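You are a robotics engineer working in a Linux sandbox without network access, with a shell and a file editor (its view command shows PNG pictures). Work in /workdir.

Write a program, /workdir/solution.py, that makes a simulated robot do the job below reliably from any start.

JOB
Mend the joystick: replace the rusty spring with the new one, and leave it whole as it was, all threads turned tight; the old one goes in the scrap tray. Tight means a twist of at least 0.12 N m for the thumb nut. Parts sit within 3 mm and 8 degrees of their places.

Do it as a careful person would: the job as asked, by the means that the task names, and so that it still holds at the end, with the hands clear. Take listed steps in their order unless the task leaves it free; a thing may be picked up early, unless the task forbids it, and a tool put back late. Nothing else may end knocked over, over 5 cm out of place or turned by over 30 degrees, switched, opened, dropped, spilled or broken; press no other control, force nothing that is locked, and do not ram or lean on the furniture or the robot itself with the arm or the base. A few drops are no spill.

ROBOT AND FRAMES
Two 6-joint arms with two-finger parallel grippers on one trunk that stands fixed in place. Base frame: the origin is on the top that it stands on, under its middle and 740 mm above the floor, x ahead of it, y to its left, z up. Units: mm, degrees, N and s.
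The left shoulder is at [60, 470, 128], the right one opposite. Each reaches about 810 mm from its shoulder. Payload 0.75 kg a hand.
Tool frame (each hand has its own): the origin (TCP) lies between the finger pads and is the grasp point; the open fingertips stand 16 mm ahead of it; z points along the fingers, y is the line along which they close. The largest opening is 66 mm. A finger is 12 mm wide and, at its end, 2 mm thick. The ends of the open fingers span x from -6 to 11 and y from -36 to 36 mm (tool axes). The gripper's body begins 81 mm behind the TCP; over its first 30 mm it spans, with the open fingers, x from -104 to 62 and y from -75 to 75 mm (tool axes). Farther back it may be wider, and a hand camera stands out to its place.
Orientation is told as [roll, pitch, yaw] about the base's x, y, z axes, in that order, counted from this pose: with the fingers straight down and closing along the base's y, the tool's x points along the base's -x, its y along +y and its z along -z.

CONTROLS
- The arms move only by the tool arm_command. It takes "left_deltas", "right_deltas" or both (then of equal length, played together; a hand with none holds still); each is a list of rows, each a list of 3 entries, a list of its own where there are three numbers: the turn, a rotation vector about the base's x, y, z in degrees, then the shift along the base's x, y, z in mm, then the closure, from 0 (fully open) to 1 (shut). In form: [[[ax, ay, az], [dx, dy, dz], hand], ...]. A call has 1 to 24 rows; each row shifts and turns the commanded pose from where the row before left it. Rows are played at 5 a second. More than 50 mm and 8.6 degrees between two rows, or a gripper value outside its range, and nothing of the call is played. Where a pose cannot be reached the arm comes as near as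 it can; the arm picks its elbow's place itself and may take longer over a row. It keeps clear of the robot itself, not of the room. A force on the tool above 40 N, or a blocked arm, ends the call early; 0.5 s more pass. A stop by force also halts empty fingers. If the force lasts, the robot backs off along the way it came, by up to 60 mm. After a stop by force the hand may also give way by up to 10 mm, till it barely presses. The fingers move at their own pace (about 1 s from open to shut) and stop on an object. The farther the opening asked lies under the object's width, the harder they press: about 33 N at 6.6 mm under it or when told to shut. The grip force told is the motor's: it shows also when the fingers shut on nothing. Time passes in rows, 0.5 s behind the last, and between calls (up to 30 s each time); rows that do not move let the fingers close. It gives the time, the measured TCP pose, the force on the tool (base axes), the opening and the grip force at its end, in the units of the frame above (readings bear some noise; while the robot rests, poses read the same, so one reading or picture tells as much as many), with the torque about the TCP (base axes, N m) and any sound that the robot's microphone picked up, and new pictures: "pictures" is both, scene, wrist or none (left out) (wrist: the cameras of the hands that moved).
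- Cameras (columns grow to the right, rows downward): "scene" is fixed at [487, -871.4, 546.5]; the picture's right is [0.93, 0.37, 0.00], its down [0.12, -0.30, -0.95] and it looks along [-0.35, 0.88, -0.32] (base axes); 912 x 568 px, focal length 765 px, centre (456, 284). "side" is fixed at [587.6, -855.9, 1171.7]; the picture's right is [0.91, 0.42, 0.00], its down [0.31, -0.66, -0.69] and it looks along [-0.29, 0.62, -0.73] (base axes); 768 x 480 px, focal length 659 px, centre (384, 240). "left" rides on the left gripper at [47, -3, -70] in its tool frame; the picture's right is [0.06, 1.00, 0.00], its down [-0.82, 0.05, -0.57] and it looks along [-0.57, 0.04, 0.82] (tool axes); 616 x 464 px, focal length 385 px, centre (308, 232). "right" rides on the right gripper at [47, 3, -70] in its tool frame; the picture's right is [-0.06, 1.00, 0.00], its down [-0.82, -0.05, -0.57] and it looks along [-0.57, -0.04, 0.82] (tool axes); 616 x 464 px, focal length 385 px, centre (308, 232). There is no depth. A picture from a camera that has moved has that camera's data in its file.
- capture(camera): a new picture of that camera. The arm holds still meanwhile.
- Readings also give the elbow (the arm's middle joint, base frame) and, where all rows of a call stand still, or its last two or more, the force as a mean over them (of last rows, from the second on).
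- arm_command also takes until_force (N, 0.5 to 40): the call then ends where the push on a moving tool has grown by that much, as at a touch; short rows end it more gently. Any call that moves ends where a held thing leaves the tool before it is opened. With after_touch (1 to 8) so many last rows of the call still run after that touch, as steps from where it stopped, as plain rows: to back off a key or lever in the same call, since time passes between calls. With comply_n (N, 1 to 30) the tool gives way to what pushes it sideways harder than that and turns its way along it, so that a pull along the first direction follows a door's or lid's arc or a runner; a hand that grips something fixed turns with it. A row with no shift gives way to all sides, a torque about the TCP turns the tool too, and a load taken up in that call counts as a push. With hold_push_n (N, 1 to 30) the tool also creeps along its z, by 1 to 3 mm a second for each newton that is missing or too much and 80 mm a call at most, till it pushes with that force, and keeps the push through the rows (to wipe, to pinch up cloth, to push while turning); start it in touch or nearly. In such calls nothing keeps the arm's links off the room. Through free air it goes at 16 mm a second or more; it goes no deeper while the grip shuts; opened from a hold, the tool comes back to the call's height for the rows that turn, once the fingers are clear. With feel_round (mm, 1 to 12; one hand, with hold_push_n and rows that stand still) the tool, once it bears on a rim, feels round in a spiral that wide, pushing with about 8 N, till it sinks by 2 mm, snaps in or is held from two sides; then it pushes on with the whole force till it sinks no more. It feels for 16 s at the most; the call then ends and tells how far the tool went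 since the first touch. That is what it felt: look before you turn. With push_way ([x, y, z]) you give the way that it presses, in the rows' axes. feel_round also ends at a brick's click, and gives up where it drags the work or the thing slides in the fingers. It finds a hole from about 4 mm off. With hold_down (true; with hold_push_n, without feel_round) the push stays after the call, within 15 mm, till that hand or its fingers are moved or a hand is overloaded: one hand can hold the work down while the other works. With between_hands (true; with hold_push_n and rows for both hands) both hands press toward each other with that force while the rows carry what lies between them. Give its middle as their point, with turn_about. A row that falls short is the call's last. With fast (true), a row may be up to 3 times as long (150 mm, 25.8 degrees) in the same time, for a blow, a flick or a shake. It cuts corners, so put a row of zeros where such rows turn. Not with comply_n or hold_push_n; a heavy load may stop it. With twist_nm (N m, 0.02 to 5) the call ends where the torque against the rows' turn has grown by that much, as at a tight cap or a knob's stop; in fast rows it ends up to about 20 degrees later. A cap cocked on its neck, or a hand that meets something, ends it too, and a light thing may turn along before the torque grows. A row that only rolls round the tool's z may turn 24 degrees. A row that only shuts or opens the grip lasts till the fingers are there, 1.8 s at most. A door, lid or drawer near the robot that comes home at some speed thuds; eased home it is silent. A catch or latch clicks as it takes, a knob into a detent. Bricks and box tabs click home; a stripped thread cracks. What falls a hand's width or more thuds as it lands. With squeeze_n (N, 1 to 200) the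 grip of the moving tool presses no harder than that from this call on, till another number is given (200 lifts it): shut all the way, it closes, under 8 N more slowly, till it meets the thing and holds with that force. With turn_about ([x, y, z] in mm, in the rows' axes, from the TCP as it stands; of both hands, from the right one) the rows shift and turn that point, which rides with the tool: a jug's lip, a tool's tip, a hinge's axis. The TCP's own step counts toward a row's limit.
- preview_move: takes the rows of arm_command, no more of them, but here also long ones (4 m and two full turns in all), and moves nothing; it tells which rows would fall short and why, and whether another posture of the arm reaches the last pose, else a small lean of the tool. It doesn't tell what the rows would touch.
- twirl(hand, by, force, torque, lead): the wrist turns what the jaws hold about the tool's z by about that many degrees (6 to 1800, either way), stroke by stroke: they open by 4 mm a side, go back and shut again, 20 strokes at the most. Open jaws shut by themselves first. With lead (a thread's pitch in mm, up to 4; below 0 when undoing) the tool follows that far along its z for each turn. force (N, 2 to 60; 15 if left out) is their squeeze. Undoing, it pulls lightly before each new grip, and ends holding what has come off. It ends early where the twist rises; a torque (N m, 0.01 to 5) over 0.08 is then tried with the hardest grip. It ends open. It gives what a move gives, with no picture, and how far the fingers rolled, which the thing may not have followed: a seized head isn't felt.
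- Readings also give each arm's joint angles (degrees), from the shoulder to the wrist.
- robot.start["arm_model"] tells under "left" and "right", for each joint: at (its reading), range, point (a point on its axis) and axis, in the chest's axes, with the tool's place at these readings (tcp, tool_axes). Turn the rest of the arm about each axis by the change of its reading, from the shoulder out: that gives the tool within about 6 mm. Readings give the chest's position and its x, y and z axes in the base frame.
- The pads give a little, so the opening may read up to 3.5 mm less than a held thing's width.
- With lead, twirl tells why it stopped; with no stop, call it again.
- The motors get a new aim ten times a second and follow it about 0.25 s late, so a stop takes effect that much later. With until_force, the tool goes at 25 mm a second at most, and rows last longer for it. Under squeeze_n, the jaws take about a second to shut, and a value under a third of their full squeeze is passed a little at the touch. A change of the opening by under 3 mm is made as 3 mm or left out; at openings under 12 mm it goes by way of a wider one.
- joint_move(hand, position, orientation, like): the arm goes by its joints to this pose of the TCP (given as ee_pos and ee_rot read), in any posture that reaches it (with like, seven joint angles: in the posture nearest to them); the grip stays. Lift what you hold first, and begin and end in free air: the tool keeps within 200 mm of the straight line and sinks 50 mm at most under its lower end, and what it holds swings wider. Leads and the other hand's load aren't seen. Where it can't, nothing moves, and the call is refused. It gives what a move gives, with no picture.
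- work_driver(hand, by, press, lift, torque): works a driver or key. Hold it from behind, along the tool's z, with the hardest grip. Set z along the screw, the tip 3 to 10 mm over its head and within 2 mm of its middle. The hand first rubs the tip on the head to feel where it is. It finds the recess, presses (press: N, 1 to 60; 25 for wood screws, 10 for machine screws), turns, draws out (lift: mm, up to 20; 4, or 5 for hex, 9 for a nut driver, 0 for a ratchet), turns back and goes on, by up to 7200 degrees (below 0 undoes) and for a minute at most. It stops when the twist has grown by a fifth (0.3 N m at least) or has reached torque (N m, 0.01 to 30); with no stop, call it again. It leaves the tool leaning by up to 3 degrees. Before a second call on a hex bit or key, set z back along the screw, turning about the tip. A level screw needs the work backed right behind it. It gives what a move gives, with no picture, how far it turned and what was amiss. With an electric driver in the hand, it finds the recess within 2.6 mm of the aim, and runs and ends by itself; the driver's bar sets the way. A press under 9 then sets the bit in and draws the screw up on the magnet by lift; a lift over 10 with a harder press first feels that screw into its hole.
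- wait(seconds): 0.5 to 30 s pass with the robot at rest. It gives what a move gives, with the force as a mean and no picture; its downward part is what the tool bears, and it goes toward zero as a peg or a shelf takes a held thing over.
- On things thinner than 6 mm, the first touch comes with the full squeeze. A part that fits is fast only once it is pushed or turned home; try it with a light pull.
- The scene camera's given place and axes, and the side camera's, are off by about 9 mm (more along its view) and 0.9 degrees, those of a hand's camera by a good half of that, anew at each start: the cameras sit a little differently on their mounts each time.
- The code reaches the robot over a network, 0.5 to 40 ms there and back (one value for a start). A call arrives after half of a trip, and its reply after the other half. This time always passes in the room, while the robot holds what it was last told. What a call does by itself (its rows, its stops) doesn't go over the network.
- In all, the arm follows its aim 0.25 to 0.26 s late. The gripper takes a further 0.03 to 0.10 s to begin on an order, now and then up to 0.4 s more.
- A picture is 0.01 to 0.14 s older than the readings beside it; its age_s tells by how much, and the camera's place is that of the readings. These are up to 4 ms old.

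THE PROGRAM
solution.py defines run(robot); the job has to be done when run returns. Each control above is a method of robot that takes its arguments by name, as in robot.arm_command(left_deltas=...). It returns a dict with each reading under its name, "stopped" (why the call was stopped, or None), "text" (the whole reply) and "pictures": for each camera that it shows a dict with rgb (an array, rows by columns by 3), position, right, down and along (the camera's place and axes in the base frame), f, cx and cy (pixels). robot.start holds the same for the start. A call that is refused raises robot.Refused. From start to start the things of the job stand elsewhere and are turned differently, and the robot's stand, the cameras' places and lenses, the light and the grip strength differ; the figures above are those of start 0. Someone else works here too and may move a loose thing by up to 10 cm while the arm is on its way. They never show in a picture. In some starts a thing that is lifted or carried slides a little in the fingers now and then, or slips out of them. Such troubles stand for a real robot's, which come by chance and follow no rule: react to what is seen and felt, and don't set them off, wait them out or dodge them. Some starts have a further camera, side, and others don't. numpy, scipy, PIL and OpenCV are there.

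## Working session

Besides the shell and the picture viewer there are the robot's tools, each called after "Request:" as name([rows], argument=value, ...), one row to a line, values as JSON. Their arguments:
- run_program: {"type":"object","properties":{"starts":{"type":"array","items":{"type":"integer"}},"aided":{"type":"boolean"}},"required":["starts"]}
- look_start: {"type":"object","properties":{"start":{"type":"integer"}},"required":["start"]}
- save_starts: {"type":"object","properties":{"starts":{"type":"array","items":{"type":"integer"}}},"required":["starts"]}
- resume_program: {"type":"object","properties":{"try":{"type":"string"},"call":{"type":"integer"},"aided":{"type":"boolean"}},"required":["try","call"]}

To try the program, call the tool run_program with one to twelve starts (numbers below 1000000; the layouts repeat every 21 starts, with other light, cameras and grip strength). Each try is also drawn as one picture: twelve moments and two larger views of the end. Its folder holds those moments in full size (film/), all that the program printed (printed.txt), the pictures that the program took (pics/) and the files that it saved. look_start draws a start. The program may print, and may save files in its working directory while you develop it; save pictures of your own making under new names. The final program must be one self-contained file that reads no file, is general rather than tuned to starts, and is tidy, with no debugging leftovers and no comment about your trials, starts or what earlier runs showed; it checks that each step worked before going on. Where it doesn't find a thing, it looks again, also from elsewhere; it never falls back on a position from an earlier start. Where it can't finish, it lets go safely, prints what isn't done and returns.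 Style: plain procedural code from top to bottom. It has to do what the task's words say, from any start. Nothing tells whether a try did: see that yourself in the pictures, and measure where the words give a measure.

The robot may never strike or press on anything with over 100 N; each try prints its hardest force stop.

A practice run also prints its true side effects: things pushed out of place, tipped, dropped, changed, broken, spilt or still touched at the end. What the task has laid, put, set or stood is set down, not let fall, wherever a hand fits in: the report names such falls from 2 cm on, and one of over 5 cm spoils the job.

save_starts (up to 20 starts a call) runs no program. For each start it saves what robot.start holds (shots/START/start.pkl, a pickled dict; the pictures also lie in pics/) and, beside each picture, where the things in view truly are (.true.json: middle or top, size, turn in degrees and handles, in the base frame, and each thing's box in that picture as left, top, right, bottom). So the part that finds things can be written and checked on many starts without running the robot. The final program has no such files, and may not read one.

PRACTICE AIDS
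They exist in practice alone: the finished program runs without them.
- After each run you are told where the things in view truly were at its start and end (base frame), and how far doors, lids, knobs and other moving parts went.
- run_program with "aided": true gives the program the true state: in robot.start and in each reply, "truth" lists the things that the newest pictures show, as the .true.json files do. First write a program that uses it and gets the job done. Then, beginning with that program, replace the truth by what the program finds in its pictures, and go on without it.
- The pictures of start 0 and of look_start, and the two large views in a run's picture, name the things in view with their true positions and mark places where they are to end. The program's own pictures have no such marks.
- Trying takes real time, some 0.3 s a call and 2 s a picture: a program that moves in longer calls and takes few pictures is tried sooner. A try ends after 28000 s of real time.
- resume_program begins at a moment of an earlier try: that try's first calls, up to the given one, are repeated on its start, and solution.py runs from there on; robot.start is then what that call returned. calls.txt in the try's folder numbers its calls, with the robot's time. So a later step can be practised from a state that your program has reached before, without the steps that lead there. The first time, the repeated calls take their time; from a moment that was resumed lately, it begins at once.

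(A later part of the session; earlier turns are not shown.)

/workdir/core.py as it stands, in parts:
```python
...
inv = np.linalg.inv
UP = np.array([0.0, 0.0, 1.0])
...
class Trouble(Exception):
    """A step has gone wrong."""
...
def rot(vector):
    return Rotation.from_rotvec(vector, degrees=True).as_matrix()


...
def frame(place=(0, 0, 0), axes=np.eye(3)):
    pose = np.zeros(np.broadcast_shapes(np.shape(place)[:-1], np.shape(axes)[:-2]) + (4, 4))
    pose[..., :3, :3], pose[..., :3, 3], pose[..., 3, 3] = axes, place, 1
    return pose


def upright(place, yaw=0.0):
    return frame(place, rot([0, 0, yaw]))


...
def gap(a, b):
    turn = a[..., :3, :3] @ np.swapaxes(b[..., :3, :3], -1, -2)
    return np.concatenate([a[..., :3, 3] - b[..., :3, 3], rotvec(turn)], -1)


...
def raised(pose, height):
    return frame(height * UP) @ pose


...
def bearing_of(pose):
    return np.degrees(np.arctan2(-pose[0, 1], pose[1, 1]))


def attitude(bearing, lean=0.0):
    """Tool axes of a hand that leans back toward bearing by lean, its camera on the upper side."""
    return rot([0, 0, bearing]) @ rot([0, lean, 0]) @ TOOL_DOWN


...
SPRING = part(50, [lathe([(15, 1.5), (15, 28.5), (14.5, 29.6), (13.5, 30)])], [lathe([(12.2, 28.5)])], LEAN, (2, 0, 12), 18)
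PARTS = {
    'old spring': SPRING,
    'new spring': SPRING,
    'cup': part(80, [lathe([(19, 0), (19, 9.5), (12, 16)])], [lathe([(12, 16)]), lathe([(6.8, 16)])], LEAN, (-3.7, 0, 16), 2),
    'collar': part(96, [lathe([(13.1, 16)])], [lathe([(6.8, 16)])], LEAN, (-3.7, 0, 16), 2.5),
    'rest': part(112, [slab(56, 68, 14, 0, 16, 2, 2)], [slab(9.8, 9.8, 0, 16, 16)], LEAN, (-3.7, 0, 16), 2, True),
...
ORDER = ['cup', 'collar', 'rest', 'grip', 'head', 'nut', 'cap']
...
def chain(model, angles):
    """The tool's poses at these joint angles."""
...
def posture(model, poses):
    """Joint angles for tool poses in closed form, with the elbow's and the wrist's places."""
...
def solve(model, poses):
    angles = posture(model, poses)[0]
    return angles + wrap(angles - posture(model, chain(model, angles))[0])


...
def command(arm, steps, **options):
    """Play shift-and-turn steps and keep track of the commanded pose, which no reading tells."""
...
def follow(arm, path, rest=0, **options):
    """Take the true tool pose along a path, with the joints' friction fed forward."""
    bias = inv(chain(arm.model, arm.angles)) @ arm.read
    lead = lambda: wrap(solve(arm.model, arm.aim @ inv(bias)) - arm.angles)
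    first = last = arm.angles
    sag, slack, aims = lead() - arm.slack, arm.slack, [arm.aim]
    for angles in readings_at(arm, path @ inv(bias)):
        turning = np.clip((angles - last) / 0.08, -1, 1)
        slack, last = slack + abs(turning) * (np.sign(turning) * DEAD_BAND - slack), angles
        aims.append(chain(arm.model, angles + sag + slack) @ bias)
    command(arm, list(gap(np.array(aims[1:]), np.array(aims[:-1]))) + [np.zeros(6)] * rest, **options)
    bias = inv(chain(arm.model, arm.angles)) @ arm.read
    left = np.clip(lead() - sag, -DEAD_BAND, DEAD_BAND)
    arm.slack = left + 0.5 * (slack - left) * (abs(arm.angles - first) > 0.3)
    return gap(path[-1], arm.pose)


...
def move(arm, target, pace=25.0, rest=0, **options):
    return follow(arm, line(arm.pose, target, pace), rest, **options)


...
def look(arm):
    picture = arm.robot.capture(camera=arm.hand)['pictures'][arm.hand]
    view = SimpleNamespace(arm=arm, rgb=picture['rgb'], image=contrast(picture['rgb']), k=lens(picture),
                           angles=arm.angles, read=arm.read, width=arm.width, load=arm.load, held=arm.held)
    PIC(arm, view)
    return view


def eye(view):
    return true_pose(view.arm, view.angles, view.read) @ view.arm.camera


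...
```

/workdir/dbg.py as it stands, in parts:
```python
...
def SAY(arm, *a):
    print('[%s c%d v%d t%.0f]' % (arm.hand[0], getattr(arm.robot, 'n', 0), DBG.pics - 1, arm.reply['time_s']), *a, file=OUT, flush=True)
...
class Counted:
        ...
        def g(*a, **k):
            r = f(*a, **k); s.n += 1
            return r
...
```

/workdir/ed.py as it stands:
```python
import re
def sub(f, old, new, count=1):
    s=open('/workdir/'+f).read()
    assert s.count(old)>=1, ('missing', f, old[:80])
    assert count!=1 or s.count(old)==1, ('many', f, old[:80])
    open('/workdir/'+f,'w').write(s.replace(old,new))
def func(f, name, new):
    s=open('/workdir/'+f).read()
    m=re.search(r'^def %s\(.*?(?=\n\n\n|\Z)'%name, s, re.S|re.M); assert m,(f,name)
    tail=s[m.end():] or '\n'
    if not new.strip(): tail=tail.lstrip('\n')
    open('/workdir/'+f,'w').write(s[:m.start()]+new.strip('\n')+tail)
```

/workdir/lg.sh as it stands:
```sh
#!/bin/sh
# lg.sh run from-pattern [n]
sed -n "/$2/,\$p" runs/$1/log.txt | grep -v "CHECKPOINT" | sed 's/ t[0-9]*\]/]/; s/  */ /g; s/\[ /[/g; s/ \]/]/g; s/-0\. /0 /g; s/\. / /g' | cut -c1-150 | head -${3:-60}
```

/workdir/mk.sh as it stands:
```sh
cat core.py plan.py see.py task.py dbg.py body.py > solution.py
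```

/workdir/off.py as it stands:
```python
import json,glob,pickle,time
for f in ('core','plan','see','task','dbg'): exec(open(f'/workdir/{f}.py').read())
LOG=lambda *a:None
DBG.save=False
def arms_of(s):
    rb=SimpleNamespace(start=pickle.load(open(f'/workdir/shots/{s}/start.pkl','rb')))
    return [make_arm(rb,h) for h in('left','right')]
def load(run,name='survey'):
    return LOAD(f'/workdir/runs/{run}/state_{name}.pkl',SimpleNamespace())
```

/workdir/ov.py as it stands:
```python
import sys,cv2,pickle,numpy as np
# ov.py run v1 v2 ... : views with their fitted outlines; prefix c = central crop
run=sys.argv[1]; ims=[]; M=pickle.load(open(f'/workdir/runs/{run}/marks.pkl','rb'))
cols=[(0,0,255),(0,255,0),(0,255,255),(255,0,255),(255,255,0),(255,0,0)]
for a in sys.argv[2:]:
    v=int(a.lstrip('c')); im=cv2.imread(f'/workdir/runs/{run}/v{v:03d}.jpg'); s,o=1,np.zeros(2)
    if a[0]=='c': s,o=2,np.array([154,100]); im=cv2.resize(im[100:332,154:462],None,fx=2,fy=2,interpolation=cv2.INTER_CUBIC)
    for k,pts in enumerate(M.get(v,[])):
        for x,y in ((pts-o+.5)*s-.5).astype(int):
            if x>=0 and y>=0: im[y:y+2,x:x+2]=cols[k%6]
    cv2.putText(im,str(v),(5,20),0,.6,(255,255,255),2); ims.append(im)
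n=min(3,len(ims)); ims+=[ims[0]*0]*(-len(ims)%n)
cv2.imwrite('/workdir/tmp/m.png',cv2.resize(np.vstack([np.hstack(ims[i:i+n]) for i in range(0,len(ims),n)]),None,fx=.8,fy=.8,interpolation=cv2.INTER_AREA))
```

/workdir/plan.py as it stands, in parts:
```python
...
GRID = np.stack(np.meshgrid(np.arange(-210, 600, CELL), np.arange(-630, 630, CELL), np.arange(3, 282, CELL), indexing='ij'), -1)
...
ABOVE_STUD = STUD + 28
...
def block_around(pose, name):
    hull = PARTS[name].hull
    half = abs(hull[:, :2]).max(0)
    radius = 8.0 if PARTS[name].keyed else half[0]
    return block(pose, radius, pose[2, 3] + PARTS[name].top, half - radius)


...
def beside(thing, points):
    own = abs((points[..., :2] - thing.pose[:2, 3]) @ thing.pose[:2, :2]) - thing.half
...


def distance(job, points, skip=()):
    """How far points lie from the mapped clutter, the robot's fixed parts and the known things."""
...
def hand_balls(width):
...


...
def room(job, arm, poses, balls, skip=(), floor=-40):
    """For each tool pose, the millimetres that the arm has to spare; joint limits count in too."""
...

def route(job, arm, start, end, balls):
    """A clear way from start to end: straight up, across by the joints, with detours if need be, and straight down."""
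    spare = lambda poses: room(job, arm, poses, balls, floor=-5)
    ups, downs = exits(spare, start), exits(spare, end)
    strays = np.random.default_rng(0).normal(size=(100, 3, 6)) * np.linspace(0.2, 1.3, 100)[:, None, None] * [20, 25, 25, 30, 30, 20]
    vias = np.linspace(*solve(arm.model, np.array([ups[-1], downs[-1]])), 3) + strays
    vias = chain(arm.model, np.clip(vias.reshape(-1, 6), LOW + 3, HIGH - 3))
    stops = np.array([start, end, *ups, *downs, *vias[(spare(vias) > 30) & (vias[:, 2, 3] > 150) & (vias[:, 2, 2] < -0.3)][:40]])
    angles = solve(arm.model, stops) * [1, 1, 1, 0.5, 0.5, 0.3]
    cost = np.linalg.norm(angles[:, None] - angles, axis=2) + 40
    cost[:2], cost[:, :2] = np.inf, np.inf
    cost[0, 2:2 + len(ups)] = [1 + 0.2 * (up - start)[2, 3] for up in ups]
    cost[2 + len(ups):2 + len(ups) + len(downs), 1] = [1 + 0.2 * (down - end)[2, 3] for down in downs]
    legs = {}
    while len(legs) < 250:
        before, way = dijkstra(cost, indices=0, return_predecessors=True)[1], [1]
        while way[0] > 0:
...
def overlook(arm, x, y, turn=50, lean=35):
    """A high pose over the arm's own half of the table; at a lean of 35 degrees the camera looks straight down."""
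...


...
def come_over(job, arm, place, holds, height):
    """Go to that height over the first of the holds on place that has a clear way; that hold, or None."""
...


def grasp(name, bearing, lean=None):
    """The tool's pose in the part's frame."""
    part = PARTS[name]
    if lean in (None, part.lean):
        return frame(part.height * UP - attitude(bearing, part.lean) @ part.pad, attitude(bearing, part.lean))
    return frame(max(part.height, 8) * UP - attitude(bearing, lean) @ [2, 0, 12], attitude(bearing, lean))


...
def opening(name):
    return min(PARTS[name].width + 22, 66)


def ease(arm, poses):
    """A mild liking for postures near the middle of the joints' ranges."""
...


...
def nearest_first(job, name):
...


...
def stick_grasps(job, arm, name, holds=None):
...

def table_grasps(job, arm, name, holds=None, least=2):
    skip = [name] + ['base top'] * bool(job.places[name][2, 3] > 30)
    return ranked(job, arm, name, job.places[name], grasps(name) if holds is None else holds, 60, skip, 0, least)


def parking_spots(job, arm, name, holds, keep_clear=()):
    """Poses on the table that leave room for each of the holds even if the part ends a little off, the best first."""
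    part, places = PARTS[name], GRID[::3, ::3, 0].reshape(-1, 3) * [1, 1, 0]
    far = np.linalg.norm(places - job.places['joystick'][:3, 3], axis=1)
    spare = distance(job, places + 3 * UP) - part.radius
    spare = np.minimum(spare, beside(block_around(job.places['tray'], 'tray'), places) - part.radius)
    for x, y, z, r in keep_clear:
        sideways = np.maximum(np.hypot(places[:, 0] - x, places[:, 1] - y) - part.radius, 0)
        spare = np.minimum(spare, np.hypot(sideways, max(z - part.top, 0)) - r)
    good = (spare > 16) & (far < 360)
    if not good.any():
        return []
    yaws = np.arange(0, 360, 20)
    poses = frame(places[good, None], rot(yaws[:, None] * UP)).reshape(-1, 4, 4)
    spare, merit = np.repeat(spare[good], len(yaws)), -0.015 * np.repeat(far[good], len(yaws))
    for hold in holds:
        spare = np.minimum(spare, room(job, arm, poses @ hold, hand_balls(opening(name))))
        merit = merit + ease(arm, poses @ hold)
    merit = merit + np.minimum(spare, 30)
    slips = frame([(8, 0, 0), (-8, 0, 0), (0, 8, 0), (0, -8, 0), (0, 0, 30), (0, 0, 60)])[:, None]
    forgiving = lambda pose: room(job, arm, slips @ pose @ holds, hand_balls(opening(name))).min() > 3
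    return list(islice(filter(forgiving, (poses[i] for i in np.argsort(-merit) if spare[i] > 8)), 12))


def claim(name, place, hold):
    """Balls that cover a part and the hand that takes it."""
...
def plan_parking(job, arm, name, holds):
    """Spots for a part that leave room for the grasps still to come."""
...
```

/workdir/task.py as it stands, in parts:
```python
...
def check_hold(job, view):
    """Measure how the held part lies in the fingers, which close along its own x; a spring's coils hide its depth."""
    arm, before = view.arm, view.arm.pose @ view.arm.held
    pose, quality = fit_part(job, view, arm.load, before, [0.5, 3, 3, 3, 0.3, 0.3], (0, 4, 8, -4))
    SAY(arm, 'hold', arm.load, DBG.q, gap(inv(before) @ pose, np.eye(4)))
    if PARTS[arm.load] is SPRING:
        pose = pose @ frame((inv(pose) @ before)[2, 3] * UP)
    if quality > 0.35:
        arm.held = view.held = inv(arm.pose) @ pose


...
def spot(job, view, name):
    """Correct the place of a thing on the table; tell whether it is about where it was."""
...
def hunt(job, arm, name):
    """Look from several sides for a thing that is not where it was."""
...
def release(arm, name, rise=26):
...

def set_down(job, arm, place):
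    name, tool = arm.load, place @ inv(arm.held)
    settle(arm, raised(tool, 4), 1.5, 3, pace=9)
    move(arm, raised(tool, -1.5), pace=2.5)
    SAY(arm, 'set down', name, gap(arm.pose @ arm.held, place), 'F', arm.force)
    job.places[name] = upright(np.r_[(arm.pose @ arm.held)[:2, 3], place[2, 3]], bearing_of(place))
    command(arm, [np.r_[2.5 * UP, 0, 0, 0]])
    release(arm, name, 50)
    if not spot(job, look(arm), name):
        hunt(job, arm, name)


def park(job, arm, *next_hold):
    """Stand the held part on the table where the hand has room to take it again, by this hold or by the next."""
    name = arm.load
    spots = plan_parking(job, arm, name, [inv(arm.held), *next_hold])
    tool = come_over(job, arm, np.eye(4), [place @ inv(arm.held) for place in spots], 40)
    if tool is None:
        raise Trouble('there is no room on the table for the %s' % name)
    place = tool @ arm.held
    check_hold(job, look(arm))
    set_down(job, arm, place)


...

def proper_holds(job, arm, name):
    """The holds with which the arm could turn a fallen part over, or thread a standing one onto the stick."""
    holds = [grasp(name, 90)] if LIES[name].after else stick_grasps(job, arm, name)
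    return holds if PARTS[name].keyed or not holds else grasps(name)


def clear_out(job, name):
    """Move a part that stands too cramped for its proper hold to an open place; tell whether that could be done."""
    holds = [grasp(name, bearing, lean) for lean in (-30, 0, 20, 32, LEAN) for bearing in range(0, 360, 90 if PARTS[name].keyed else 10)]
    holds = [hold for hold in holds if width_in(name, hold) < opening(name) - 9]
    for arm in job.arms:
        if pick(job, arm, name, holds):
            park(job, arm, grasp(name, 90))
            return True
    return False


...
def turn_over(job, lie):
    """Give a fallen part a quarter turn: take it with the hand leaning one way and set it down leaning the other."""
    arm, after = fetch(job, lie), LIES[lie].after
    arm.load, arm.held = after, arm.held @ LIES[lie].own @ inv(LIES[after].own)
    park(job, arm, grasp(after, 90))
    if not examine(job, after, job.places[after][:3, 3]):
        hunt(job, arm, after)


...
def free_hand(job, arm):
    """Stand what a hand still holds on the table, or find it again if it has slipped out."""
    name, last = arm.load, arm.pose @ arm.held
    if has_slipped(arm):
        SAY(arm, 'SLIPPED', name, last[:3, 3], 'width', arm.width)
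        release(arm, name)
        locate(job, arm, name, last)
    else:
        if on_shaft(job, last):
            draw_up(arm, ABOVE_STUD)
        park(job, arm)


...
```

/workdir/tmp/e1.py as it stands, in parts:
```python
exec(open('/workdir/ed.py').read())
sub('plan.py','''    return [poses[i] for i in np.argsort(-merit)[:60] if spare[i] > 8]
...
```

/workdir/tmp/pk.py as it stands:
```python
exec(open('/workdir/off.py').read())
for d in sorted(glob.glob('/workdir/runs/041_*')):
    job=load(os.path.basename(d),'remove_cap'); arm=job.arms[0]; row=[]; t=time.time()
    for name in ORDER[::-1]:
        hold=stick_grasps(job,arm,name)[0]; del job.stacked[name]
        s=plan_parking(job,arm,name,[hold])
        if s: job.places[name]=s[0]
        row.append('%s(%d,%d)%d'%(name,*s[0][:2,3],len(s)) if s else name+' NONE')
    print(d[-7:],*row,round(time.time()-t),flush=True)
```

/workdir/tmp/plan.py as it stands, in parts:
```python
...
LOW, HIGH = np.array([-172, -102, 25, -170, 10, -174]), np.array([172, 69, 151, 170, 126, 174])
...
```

View /workdir/tmp/m.png

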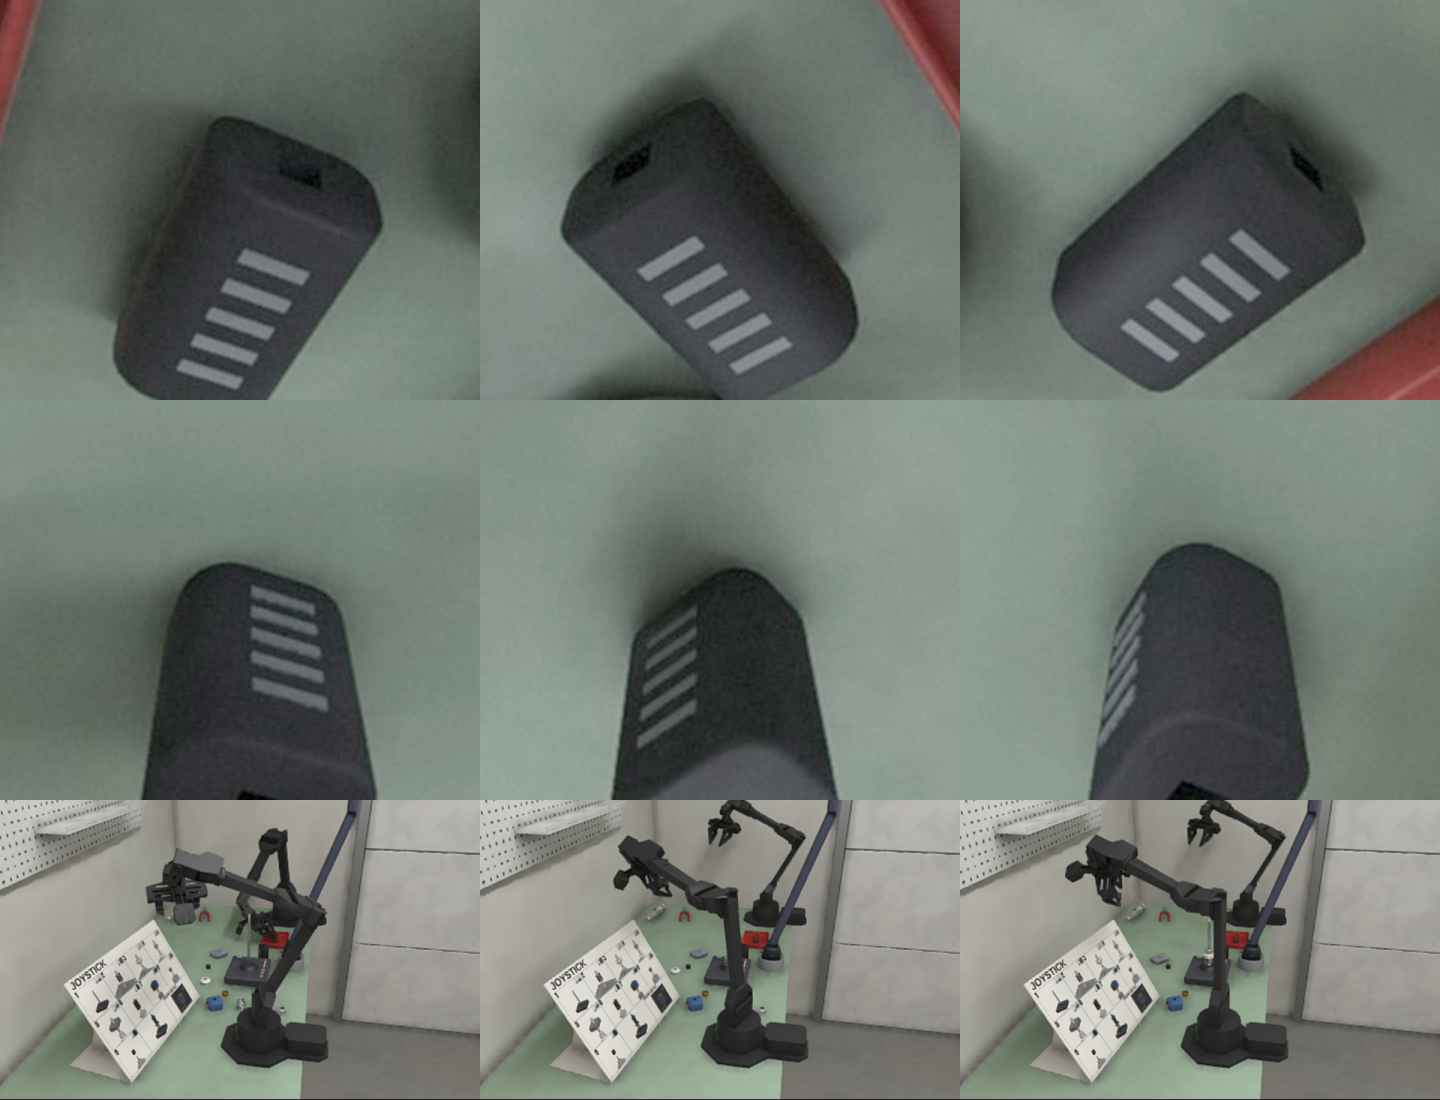

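```bash
cd /workdir && sh lg.sh 042_start53 "===== install rest" 60 | grep -v "no route\|down " | head -22 | cut -c1-100; python3 - <<'E'
exec(open('/workdir/off.py').read())
job,name,place,views=pickle.load(open('runs/042_start53/exam_145.pkl','rb'))
print([round(np.degrees(np.arctan2(*(eye(v)[:3,3]-place)[1::-1]))) for v in views])
L=pickle.load(open('runs/042_start53/log.pkl','rb')); A={a.hand:a for a in job.arms}
for c in L:
    if 1470<c['time_s']<1492: print(c['hand'],round(c['time_s']),c['pose'][:3,3].round(),round(bearing_of(c['pose'])),c[c['hand']+'_ft_force'],c[c['hand']+'_gripper_width'])
E
python3 ov.py 042_start53 122 131 132
```

```text
[l c987 v120] ===== install rest
[l c994 v121] spot rest [0.0, 0.12] [23.3 6.4 0.1 0 0 0.8]
[l c1018 v125] examine rest [357.2 24.1 0.] [123, 124, 125] {'up': [(172, -40)], 'on side 1': [(-98,
[l c1018 v125] hunted rest [63.8 59.7 0 0 0 0.2]
[l c1022 v125] preview left hand would fall short: row 1, 2 (row 1: joint 6 at its end (1 is at the 
[l c1026 v126] spot rest [0.94, 0.94] [0.4 0.2 -0.9 -0.1 0 -0.]
[l c1033 v126] closed on rest width 54.9 miss [-0.3 0.2 -0.6 0.2 0.1 -0.] F [2.7 -5.2 0.7]
[l c1035 v127] hold rest [0.92, 0.92] [-0.5 0.4 -1.1 -0.3 0 0.1]
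[l c1041 v128] hold rest [0.99, 0.99] [0 0 0.1 0.4 0 0.1]
[l c1049 v129] spot rest [0.86, 0.86] [-0.3 0.1 -1.2 0.5 0 -0.2]
[l c1054 v130] spot rest [0.94, 0.94] [0.1 0.5 -1.4 0 -0.1 -0.4]
[l c1064 v130] closed on rest width 54.9 miss [-0.6 -0.4 -0.6 0 0 0.2] F [0 1.6 -0.1]
[l c1066 v131] hold rest [0.98, 0.97] [-0.5 -0.1 -1.2 -0.2 0 0.1]
[l c1074 v133] hold rest [0.91, 0.92] [0.1 0 0 0 0 -0.1]
[l c1074 v133] stick 191 [0.95, 0.95] [-0.5 -0.4 -1.6 0.1 0 0.]
[l c1077 v134] hold rest [0.97, 0.97] [0 -0.1 -0.2 -0.1 -0.1 -0.]
[l c1077 v134] stick hidden 60
[l c1098 v135] stick 279 [0.9, 0.9] [0.3 0.3 -1.7 0 0 -0.]
[l c1098 v135] inspect rest q 0.94 [-0.2 -0.3 -0.3 0.3 0 -0.4]
[l c1099 v135] ===== inject grip
[l c1099 v135] INJECT move grip [114 -38 0.] [181.9 -48.5 0.] 0 cramped
[l c1106 v136] spot grip [0.01, 0.11] [-18.3 -6.1 -0.1 0 0 0.7]
[-179, -59, 101]
left 1470 [156. 101. 130.] 0 [0.7, -1.0, 3.6] 54.9
left 1472 [156. 101. 129.] 0 [1.5, -2.2, 2.6] 65.8
left 1473 [157. 101. 151.] 0 [-0.9, -0.1, -4.7] 65.8
left 1474 [156. 102. 155.] 0 [6.2, -10.1, 0.7] 65.8
left 1475 [156. 102. 155.] 0 [5.4, -9.5, 0.6] 65.8
left 1478 [155. 102. 296.] 0 [-5.8, 8.7, -4.8] 65.8
left 1479 [155. 102. 296.] 0 [-3.6, 4.9, -3.0] 53.9
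left 1482 [136.  37. 273.] -16 [3.7, -14.3, 6.1] 53.9
left 1484 [114. -29. 288.] -48 [0.3, -12.7, 5.7] 53.9
left 1486 [105. -34. 120.] -52 [-0.8, -2.3, 3.1] 53.9
left 1488 [116. -33. 115.] -50 [-0.9, 4.3, 1.6] 53.9
left 1490 [131. -13. 235.] -28 [0.0, -11.6, 3.1] 53.9
```

View /workdir/tmp/m.png

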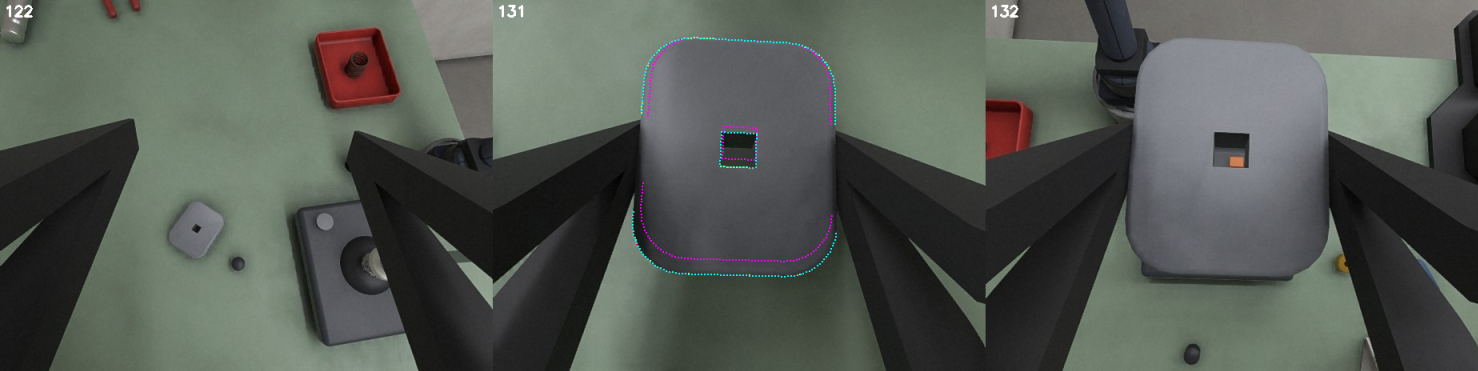

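```bash
cd /workdir && grep -H "set down old" runs/04[12]*/log.txt runs/038*/log.txt | sed 's/runs\///; s/\/log.txt//; s/  */ /g; s/set down old spring//' | cut -c1-110; sh lg.sh 042_start48 "===== remove old" 60 | grep -v " up \| pull" | head -14;  python3 ov.py 042_start48 72 73; cat > tmp/d5.py <<'E'
exec(open('/workdir/off.py').read())
for run in ('042_start48','042_start28'):
    job=load(run,'install_newspring'); L=pickle.load(open(f'/workdir/runs/{run}/log.pkl','rb'))
    t=float(re.search(r't(\d+)\] set down old',open(f'/workdir/runs/{run}/log.txt').read()).group(1))
    for c in L:
        if t-8<c['time_s']<t+5:
            p=inv(job.places['tray'])@c['pose']; print(c['hand'],round(c['time_s']),p[:3,3],round(bearing_of(p)),c[c['hand']+'_ft_force'],c[c['hand']+'_ft_torque'],c[c['hand']+'_gripper_width'])
E
python3 tmp/d5.py
```

```text
041_start25:[r c532 v69 t678]  [-0.4 0.8 1.3 0.2 0.2 0.2] F [ 0.3 -0.6 8.2]
041_start28:[r c538 v69 t714]  [0.1 0.4 0.4 0.1 0.2 0. ] F [ 1.3 -1.6 12.4]
041_start42:[l c515 v69 t689]  [ 0.1 -0.8 0.5 -0.2 -0.4 0. ] F [ 2.2 -2. 4.6]
041_start44:[r c506 v67 t682]  [-0.3 0.4 -2.2 0.1 0.1 -0.1] F [-0.2 0.9 2.8]
041_start45:[r c582 v75 t774]  [ 0.2 0.7 3.2 0.3 -0.3 0.2] F [-2.9 0.6 9.8]
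041_start48:[r c554 v72 t748]  [-0.7 0.6 0.1 0.2 0.2 -0. ] F [2.9 0.8 6.9]
041_start50:[r c536 v69 t714]  [-0.2 0.3 0.2 0.3 0. 0.1] F [-0.5 1.5 4.9]
041_start51:[l c558 v73 t737]  [-0.5 -0.3 0.2 0.1 -0. 0. ] F [-1.8 0. 7.2]
041_start53:[r c558 v69 t726]  [ 0.3 0.9 -0.2 0.1 0. -0.2] F [ 2.1 -1.3 8. ]
041_start54:[r c539 v73 t714]  [ 0.3 0.5 0. -0. -0. -0.1] F [0.9 0.6 7.4]
041_start55:[r c600 v73 t809]  [ 0.7 1.2 -0.2 0. 0. -0.2] F [ 0.2 -0.6 7. ]
041_start56:[r c564 v69 t740]  [ 1.1 0.9 -0.1 -0.1 0.4 -0.4] F [1.9 1.8 5.9]
042_start28:[r c567 v69 t743]  [-0.5 0.9 -0.1 0.3 0.2 0.1] F [-0.2 -0.2 5.6]
042_start48:[r c549 v72 t735]  [-0. 2.6 3. 0.6 0. -0.2] F [ 3.2 -2.4 34.5]
042_start50:[r c579 v73 t742]  [-0.4 0.7 -0.1 0.5 0.1 -0.1] F [ 0. -1.3 9.5]
042_start51:[l c519 v69 t676]  [-0.1 -0.4 -0.3 -0.1 0. -0.2] F [ 1.4 -0.5 7.3]
042_start53:[r c550 v69 t704]  [-0.9 -0.1 -0. 0.2 0.1 0.2] F [2.1 0. 5.1]
042_start55:[r c557 v69 t738]  [-0.7 0.5 0. -0.1 0.6 -0.2] F [-1.6 -1.7 12. ]
038_start19:[r c578 v77 t739]  [-0.7 -0.2 0.6 -0. -0.2 -0.2] F [2.1 0.2 2.9]
038_start20:[r c516 v69 t686]  [-1.2 -1. -1.3 -0.2 0.3 0.2] F [-3.5 -3.6 2.9]
038_start21:[l c528 v69 t726]  [-1. 0.8 -0.3 0.3 0.1 0.2] F [-4.2 3.3 9.2]
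038_start22:[r c504 v69 t651]  [ 1.7 1. -0.7 0.3 -0.3 -0.4] F [-0.6 -4.1 4.1]
038_start24:[r c529 v73 t693]  [ 0.3 0.6 -0.9 0.2 0.1 -0. ] F [ 1.3 -0.4 4.7]
038_start25:[r c527 v68 t660]  [-0. 0.2 -0.8 0.3 -0.3 0.2] F [2. 0.1 2.6]
038_start26:[r c535 v69 t701]  [ 0.1 0.5 -2. -0.1 0.2 -0.1] F [0.5 0.1 3.4]
038_start27:[r c576 v72 t756]  [ 0.5 1.1 1. 0.5 -0.3 0.1] F [2.3 1.8 1.8]
038_start28:[r c549 v69 t718]  [ 0.9 0.9 -0.1 -0.3 0.2 -0.3] F [-0.2 1.1 3.6]
038_start30:[l c528 v69 t738]  [-0. 0.6 -1.5 0.1 0. -0. ] F [ 0.6 -1.2 5.3]
038_start31:[r c532 v69 t692]  [ 0.4 1.1 0.3 0.2 -0.6 0.1] F [ 0.7 -0.2 3.2]
038_start38:[r c526 v69 t707]  [-0. 0.6 -1.2 0.2 -0.1 -0.1] F [-0.5 0.2 4.8]
[l c493 v68] ===== remove old spring
[r c507 v69] stick 358 [0.94, 0.95] [-0.1 1.2 -1.1 0 0 0.]
[r c511 v70] stick 492 [0.8, 0.8] [0.4 -0.9 -0.9 0.1 0 -0.1]
[r c521 v70] closed on old spring width 28.4 miss [-0.4 0.4 1.8 0.1 0.1 0.1] F [0 5.3 0.2]
[r c528 v71] hold old spring [0.74, 0.74] [-0.1 0.2 -0.6 0.2 0 -0.]
[r c528 v71] stick 277 [0.97, 0.97] [-0.1 -0.2 -0.8 0.1 0.1 0.]
[r c545 v72] hold old spring [0.25, 0.99] [0 -0.3 -12.4 -0.1 0 0.]
[r c545 v72] spot tray [0.82, 0.91] [-2.6 0.2 -2 -0.1 0 -0.3]
[r c549 v72] set down old spring [0 2.6 3 0.6 0 -0.2] F [3.2 -2.4 34.5]
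[r c555 v73] spot old spring [0.38, 0.98] [0.6 3.1 -1.4 -0.2 -0.5 0.]
[l c555 v73] ===== inject new spring
[l c555 v73] INJECT move new spring [240.8 448.5 0.] [329.7 414 0.] 54 direct
[l c567 v74] spot new spring [0.49, 0.62] [0.9 0.1 -2 0 0 0.]
[l c570 v74] closed on new spring width 28.8 miss [-0.4 0.4 1.1 -0.2 0.2 0.1] F [-1.2 -0.7 4.1]
right 728 [ -1.3  12.7 102.2] 90 [0.6, 1.3, 3.0] [-0.16, 0.0, 0.04] 28.1
right 729 [ 0.4 12.  97.6] 90 [0.9, 1.0, 2.8] [0.0, 0.09, -0.09] 28.1
right 732 [-1.5  9.8 38.5] 90 [3.4, -2.8, 20.2] [-0.27, -0.1, 0.0] 28.1
right 733 [-1.5  9.8 38.1] 90 [5.0, -3.5, 29.4] [-0.34, 0.48, 0.4] 28.1
right 734 [-2.3  9.8 30.9] 90 [3.5, 0.7, 25.5] [-0.19, 0.37, 0.18] 28.1
right 735 [-2.4  9.7 30.6] 90 [3.2, -2.4, 34.5] [-0.47, 0.41, 0.09] 28.1
right 736 [-2.4  9.6 30.6] 90 [1.6, 0.4, 28.8] [-0.28, 0.13, 0.1] 28.1
right 737 [ 3.3 11.1 18.2] 90 [3.0, 1.5, 10.3] [0.11, 0.11, -0.12] 51.5
right 740 [ 5.6 11.4 62. ] 90 [-1.1, -0.4, -6.0] [0.15, -0.05, -0.02] 52.2
right 736 [  3.3 -14.4  98.4] -90 [-0.1, 1.1, 3.6] [-0.14, 0.0, -0.02] 28.5
right 737 [  2.5 -12.7  98.3] -90 [2.4, -5.8, -0.5] [0.11, 0.12, -0.04] 28.5
right 740 [-2.2 -9.7 32.7] -90 [-1.3, 1.6, 3.9] [-0.14, -0.04, -0.04] 28.5
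right 741 [ 1.1 -9.1 33.3] -90 [-2.3, 5.3, -3.4] [0.06, -0.14, -0.07] 28.5
right 742 [ 0.4 -9.8 32.9] -90 [0.7, 1.4, -5.1] [0.0, -0.13, 0.0] 28.5
right 743 [ -0.6 -10.9  29.5] -90 [-0.2, -0.2, 5.6] [-0.15, 0.1, 0.05] 28.5
right 744 [ -0.6 -10.9  29.5] -90 [-1.9, 3.3, 2.0] [-0.05, 0.1, 0.03] 28.5
right 746 [ -0.7 -10.9  29.3] -90 [-0.4, 1.4, -0.7] [0.0, -0.11, -0.01] 52.4
right 748 [ 1.6 -9.8 80.9] -90 [0.1, 0.2, -4.8] [0.18, 0.04, 0.03] 52.4
```

View /workdir/tmp/m.png

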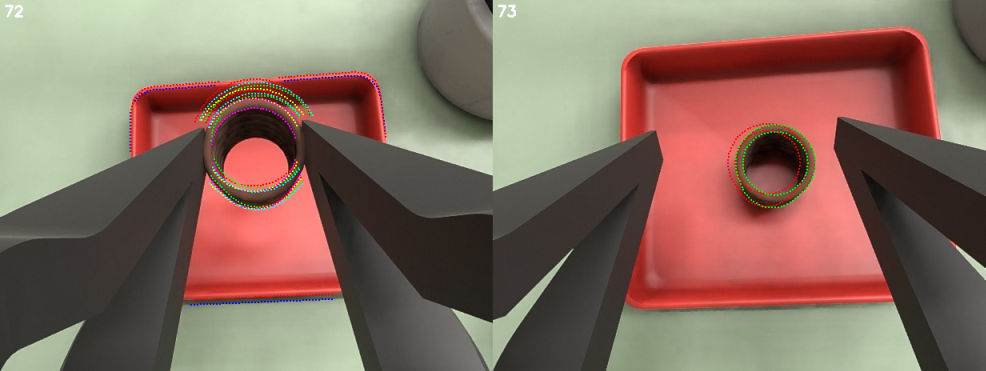

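```bash
cd /workdir && grep -h "hold \(old\|new\) spring" runs/03[48]*/log.txt runs/04*/log.txt | python3 -c "
import sys,re
for l in sys.stdin:
    m=re.search(r'hold (\w+) spring \[(.*?)\] \[(.*?)\]',l)
    if not m: continue
    q=[float(x) for x in m[2].split(',')]; g=[float(x) for x in m[3].split()]
    if abs(g[2])>2.5: print(m[1],q,g[2],end=' | ')
"; cat > tmp/e2.py <<'E'
exec(open('/workdir/ed.py').read())
sub('core.py','''    command(arm, list(gap(np.array(aims[1:]), np.array(aims[:-1]))) + [np.zeros(6)] * rest, **options)
''','''    steps = gap(np.array(aims[1:]), np.array(aims[:-1]))
    counts = 1 + (np.linalg.norm(steps.reshape(-1, 2, 3), axis=2) // [48, 8.3]).max(1).astype(int)
    command(arm, list(np.repeat(steps / counts[:, None], counts, 0)) + [np.zeros(6)] * rest, **options)
''')
sub('plan.py','''    return frame(max(part.height, 8) * UP - attitude(bearing, lean) @ [2, 0, 12], attitude(bearing, lean))''',
'''    return frame(np.clip(part.height, 8, part.top - 7) * UP - attitude(bearing, lean) @ [2, 0, 12], attitude(bearing, lean))''')
func('plan.py','parking_spots','''def parking_spots(job, name, takers, keep_clear=()):
    """Poses on the table, the best first, where each (arm, holds) has room for one hold even if the part ends a little off."""
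    part, places, balls = PARTS[name], GRID[::3, ::3, 0].reshape(-1, 3) * [1, 1, 0], hand_balls(opening(name))
    far = np.linalg.norm(places - job.places['joystick'][:3, 3], axis=1)
    spare = distance(job, places + 3 * UP) - part.radius
    spare = np.minimum(spare, beside(block_around(job.places['tray'], 'tray'), places) - part.radius)
    for x, y, z, r in keep_clear:
        sideways = np.maximum(np.hypot(places[:, 0] - x, places[:, 1] - y) - part.radius, 0)
        spare = np.minimum(spare, np.hypot(sideways, max(z - part.top, 0)) - r)
    good = (spare > 16) & (far < 360)
    if not good.any():
        return []
    yaws = np.arange(0, 360, 20)
    poses = frame(places[good, None], rot(yaws[:, None] * UP)).reshape(-1, 4, 4)
    spare, merit = np.repeat(spare[good], len(yaws)), -0.015 * np.repeat(far[good], len(yaws))
    for arm, holds in takers:
        rooms = np.array([room(job, arm, poses @ hold, balls) for hold in holds])
        spare, merit = np.minimum(spare, rooms.max(0)), merit + ease(arm, poses @ np.array(holds)[rooms.argmax(0)])
    slips = frame([(8, 0, 0), (-8, 0, 0), (0, 8, 0), (0, -8, 0), (0, 0, 30), (0, 0, 60)])
    forgiving = lambda pose: all(any(room(job, arm, slips @ pose @ hold, balls).min() > 3 for hold in holds) for arm, holds in takers)
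    best_first = np.argsort(-merit - np.minimum(spare, 30))
    return list(islice(filter(forgiving, (poses[i] for i in best_first if spare[i] > 8)), 12))
''')
func('plan.py','plan_parking','''def plan_parking(job, name, takers):
    """Spots for a part that leave room for the grasps still to come."""
    keep_clear = []
    if 'new spring' in job.places:
        ways = next(filter(None, (table_grasps(job, arm, 'new spring') for arm in nearest_first(job, 'new spring'))), [])
        keep_clear += claim('new spring', job.places['new spring'], ways[0]) if ways else []
    for later in list(job.stacked)[1:4] if 'old spring' in job.stacked else []:
        spots = parking_spots(job, later, [(job.arms[0], [grasp(later, 90)])], keep_clear)
        keep_clear += claim(later, spots[0], grasp(later, 90)) if spots else []
    return parking_spots(job, name, takers, keep_clear) or parking_spots(job, name, takers) or parking_spots(job, name, takers[:1])
''')
func('task.py','park','''def park(job, arm):
    """Stand the held part on the table where it can be taken again by a proper hold, with this arm or else the other."""
    name = arm.load
    heirs = [(each, holds[::len(holds) // 8 + 1]) for each in [arm] + job.arms if (holds := proper_holds(job, each, name))]
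    spots = plan_parking(job, name, [(arm, [inv(arm.held)])] + heirs[:1])
    tool = come_over(job, arm, np.eye(4), [place @ inv(arm.held) for place in spots], 50)
    if tool is None:
        raise Trouble('there is no room on the table for the %s' % name)
    place = tool @ arm.held
    check_hold(job, look(arm))
    set_down(job, arm, place)
''')
sub('task.py','park(job, arm, grasp(name, 90))','park(job, arm)')
sub('task.py','park(job, arm, grasp(after, 90))','park(job, arm)')
s=open('task.py').read(); m=re.search(r'^def proper_holds\(.*?(?=\n\n\n)',s,re.S|re.M).group(0)
func('task.py','proper_holds','')
sub('plan.py','def table_grasps(',m+'\n\n\ndef table_grasps(')
func('task.py','set_down','''def set_down(job, arm, place):
    name, tool = arm.load, place @ inv(arm.held)
    for height, pace in ((4, 9), (4, 9), (-1.5, 2.5)):
        move(arm, raised(tool, height), pace, rest=1)
        if arm.force[2] > 16:
            break
    SAY(arm, 'set down', name, gap(arm.pose @ arm.held, place), 'F', arm.force)
    job.places[name] = upright(np.r_[(arm.pose @ arm.held)[:2, 3], place[2, 3]], bearing_of(place))
    for _ in range(5):
        command(arm, [np.r_[2.5 * UP, 0, 0, 0]])
        if arm.force[2] < 10:
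            break
    release(arm, name, 50)
    if not spot(job, look(arm), name):
        hunt(job, arm, name)
''')
E
python3 tmp/e2.py; sh mk.sh; python3 lint.py
```

```text
new [0.55, 0.74] -3.8 | new [0.31, 0.45] -7.2 | new [0.51, 0.59] -4.0 | new [0.77, 0.47] -2.9 | new [0.58, 0.75] -2.6 | new [0.77, 0.79] -2.7 | new [0.45, 0.54] -8.0 | new [0.67, 0.76] -3.1 | new [0.62, 0.76] -2.6 | new [0.62, 0.73] -6.5 | new [0.39, 0.5] 5.2 | new [0.35, 0.44] -3.2 | new [0.49, 0.8] -4.8 | new [0.63, 0.82] -4.9 | new [0.36, 0.48] -4.6 | new [0.67, 0.77] -4.0 | new [0.51, 0.71] -5.7 | new [0.69, 0.78] 4.3 | new [0.41, 0.73] -4.7 | new [0.63, 0.76] -8.5 | new [0.38, 0.54] -6.6 | new [0.66, 0.74] -4.1 | old [0.33, 0.94] -11.6 | new [0.41, 0.74] -4.8 | new [0.43, 0.77] -2.6 | new [0.58, 0.57] -3.0 | new [0.46, 0.68] -6.3 | new [0.75, 0.85] -3.0 | new [0.59, 0.86] -2.8 | new [0.51, 0.68] -2.8 | new [0.57, 0.78] -5.0 | new [0.43, 0.5] -2.6 | new [0.77, 0.81] -3.5 | new [0.48, 0.85] -7.5 | new [0.38, 0.77] -6.0 | new [0.62, 0.73] -10.7 | new [0.47, 0.77] -5.6 | new [0.67, 0.74] -5.8 | new [0.46, 0.76] -9.0 | new [0.61, 0.73] -5.2 | new [0.51, 0.71] -4.6 | new [0.46, 0.67] -2.7 | new [0.72, 0.84] -2.9 | new [0.65, 0.77] -5.8 | new [0.6, 0.79] -9.3 | new [0.58, 0.83] -4.9 | new [0.51, 0.65] -3.9 | new [0.56, 0.82] -6.2 | new [0.35, 0.8] -5.3 | new [0.6, 0.69] -5.3 | new [0.67, 0.76] -9.3 | new [0.52, 0.75] -4.6 | old [0.25, 0.99] -12.4 | new [0.65, 0.73] -9.4 | new [0.62, 0.75] -3.5 | new [0.65, 0.78] -4.5 | new [0.66, 0.76] -5.2 | new [0.38, 0.72] -6.3 | unused local in PIC {'arm'}
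undefined in inject {'RNG'}
unused local in run {'RNG'}
unused top ['LOAD'] dup set()
```

```bash
cd /workdir && cat > tmp/e3.py <<'E'
exec(open('/workdir/ed.py').read())
sub('task.py','''    if PARTS[arm.load] is SPRING:
        pose = pose @''','''    if arm.load == 'new spring':
        pose = pose @''')
sub('task.py',"a spring's coils hide its depth.","shiny coils don't show their depth.")
E
python3 tmp/e3.py; cat > tmp/rt.py <<'E'
exec(open('/workdir/off.py').read())
rng=np.random.default_rng(1); res=[]
for d in sorted(glob.glob('/workdir/runs/041_*')):
    job=load(os.path.basename(d),'install_newspring'); n=0
    while n<14:
        name=str(rng.choice(ORDER)); arm=job.arms[int(rng.random()<0.25)]; p0=job.places[name]
        p=upright([rng.uniform(-50,480),rng.uniform(-260,450),0],rng.uniform(0,360))
        if distance(job,p[:3,3]+3*UP,[name])<PARTS[name].radius+8: continue
        job.places[name]=p; H=table_grasps(job,arm,name,[grasp(name,90)]); S=stick_grasps(job,arm,name)
        if H:
            start=raised(job.places['joystick'],ABOVE_STUD)@S[0] if S and n%2 else overlook(arm,300,420)
            t=raised(p@H[0],50); t0=time.time(); r=route(job,arm,start,t,hand_balls(opening(name))); n+=1
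            res.append((r is None,time.time()-t0,0 if r is None else len(r)))
            if r is None: print(d[-7:],name,arm.hand,t[:3,3].round(),round(bearing_of(t)),posture(arm.model,t)[0].round(),room(job,arm,t,hand_balls(opening(name))).round())
        job.places[name]=p0
print(len(res),np.sum(res,0))
E
time python3 tmp/rt.py
```

```text
start28 cap left [298.  -3.  69.] -84 [ 63.  39.  62.  -0.  79. -21.] 21.0
start28 head left [-18. 100.  77.] -46 [102.  10. 107.   0.  63.  56.] 8.0
start42 cup left [ 16. 191.  66.] -151 [116.  18. 111. -24.  90. -27.] 8.0
start44 collar right [ -37. -259.   67.] -138 [150.  -5. 143. -46.  67. -44.] 22.0
start48 head left [311. 382.  77.] 89 [ 19.  -9. 131.   0.  58. 108.] 18.0
start50 head left [-19. 120.  77.] -141 [103.   7. 111.  -0.  62. -39.] 16.0
start56 collar left [465.  76.  67.] -144 [ 58.  49.  54. -44.  84. -78.] 15.0
168 [   7.    83.4 5790. ]
real	1m38.771s
user	1m37.453s
sys	0m0.213s
```

```bash
cd /workdir && cat > tmp/e4.py <<'E'
exec(open('/workdir/ed.py').read())
sub('plan.py','''def route(job, arm, start, end, balls):''','''def detours(arm, spare, start, end):
    """Roomy poses whose joint angles stray from those at the start, the middle and the end of a way."""
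    strays = np.random.default_rng(0).normal(size=(400, 6)) * np.linspace(0.15, 1.3, 400)[:, None] * [20, 25, 25, 30, 30, 20]
    for angles in np.linspace(*solve(arm.model, np.array([start, end])), 3):
        poses = chain(arm.model, np.clip(angles + strays, LOW + 3, HIGH - 3))
        poses = poses[(spare(poses) > 26) & (poses[:, 2, 3] > 120) & (poses[:, 2, 2] < -0.3)]
        yield from poses[::len(poses) // 18 + 1]


def route(job, arm, start, end, balls):''')
sub('plan.py','''    strays = np.random.default_rng(0).normal(size=(100, 3, 6)) * np.linspace(0.2, 1.3, 100)[:, None, None] * [20, 25, 25, 30, 30, 20]
    vias = np.linspace(*solve(arm.model, np.array([ups[-1], downs[-1]])), 3) + strays
    vias = chain(arm.model, np.clip(vias.reshape(-1, 6), LOW + 3, HIGH - 3))
    stops = np.array([start, end, *ups, *downs, *vias[(spare(vias) > 30) & (vias[:, 2, 3] > 150) & (vias[:, 2, 2] < -0.3)][:40]])
''','''    stops = np.array([start, end, *ups, *downs, *detours(arm, spare, ups[-1], downs[-1])])
''')
E
python3 tmp/e4.py; time python3 tmp/rt.py; python3 tmp/d2.py | tail -2
```

```text
168 [   0.    46.3 6115. ]
False 0.9022250175476074
elbow [173.1 218.3 260. ] wrist [294.3 -51.5 209.8]
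real	0m55.112s
user	0m55.086s
sys	0m0.203s
```

```bash
cd /workdir && sh mk.sh && python3 lint.py; sed -i 's/plan_parking(job,arm,name,\[hold\])/plan_parking(job,name,[(arm,[hold]),(arm,(h:=proper_holds(job,arm,name))[::len(h)\/\/8+1])])/' tmp/pk.py; python3 tmp/pk.py
```

```text
unused local in PIC {'arm'}
undefined in inject {'RNG'}
unused local in run {'RNG'}
unused top ['LOAD'] dup set()
start25 cap(348,162)12 nut(384,72)12 head(258,-18)12 grip(114,-36)12 rest(366,-18)12 collar(186,324)12 cup(276,90)12 19
start28 cap(6,234)12 nut(186,270)12 head(96,-72)12 grip(276,18)12 rest(150,324)12 collar(96,288)10 cup(24,288)12 13
start42 cap(312,108)12 nut(276,36)12 head(312,180)12 grip(240,252)12 rest(-120,306)12 collar(24,306)12 cup(6,252)12 19
start44 cap(294,36)12 nut(-66,144)12 head(-48,216)12 grip(258,378)12 rest(222,0)12 collar(240,288)12 cup(222,126)12 21
start45 cap(-48,162)12 nut(420,198)12 head(-48,252)12 grip(168,-18)12 rest(240,36)12 collar(294,162)12 cup(366,-36)12 16
start48 cap(312,108)12 nut(294,18)12 head(132,-18)12 grip(276,180)12 rest(240,432)12 collar(384,-108)12 cup(276,-90)12 14
start50 cap(-12,180)12 nut(186,270)12 head(114,252)12 grip(114,-36)12 rest(402,-108)12 collar(456,36)12 cup(258,-126)12 13
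start51 cap(312,108)12 nut(312,36)12 head(312,180)12 grip(258,252)12 rest(-84,324)12 collar(42,288)12 cup(24,180)12 18
start53 cap(276,72)12 nut(330,36)12 head(222,270)12 grip(114,-36)12 rest(312,-54)12 collar(42,306)12 cup(348,180)12 21
start54 cap(276,18)12 nut(348,162)12 head(348,0)12 grip(114,-36)12 rest(438,216)12 collar(186,324)12 cup(294,216)12 20
start55 cap(132,234)12 nut(-30,198)12 head(240,180)12 grip(78,-90)12 rest(456,126)12 collar(330,-90)12 cup(330,144)12 22
start56 cap(294,126)12 nut(294,36)12 head(96,-72)12 grip(-12,108)12 rest(294,-72)12 collar(222,396)12 cup(186,324)12 17
```

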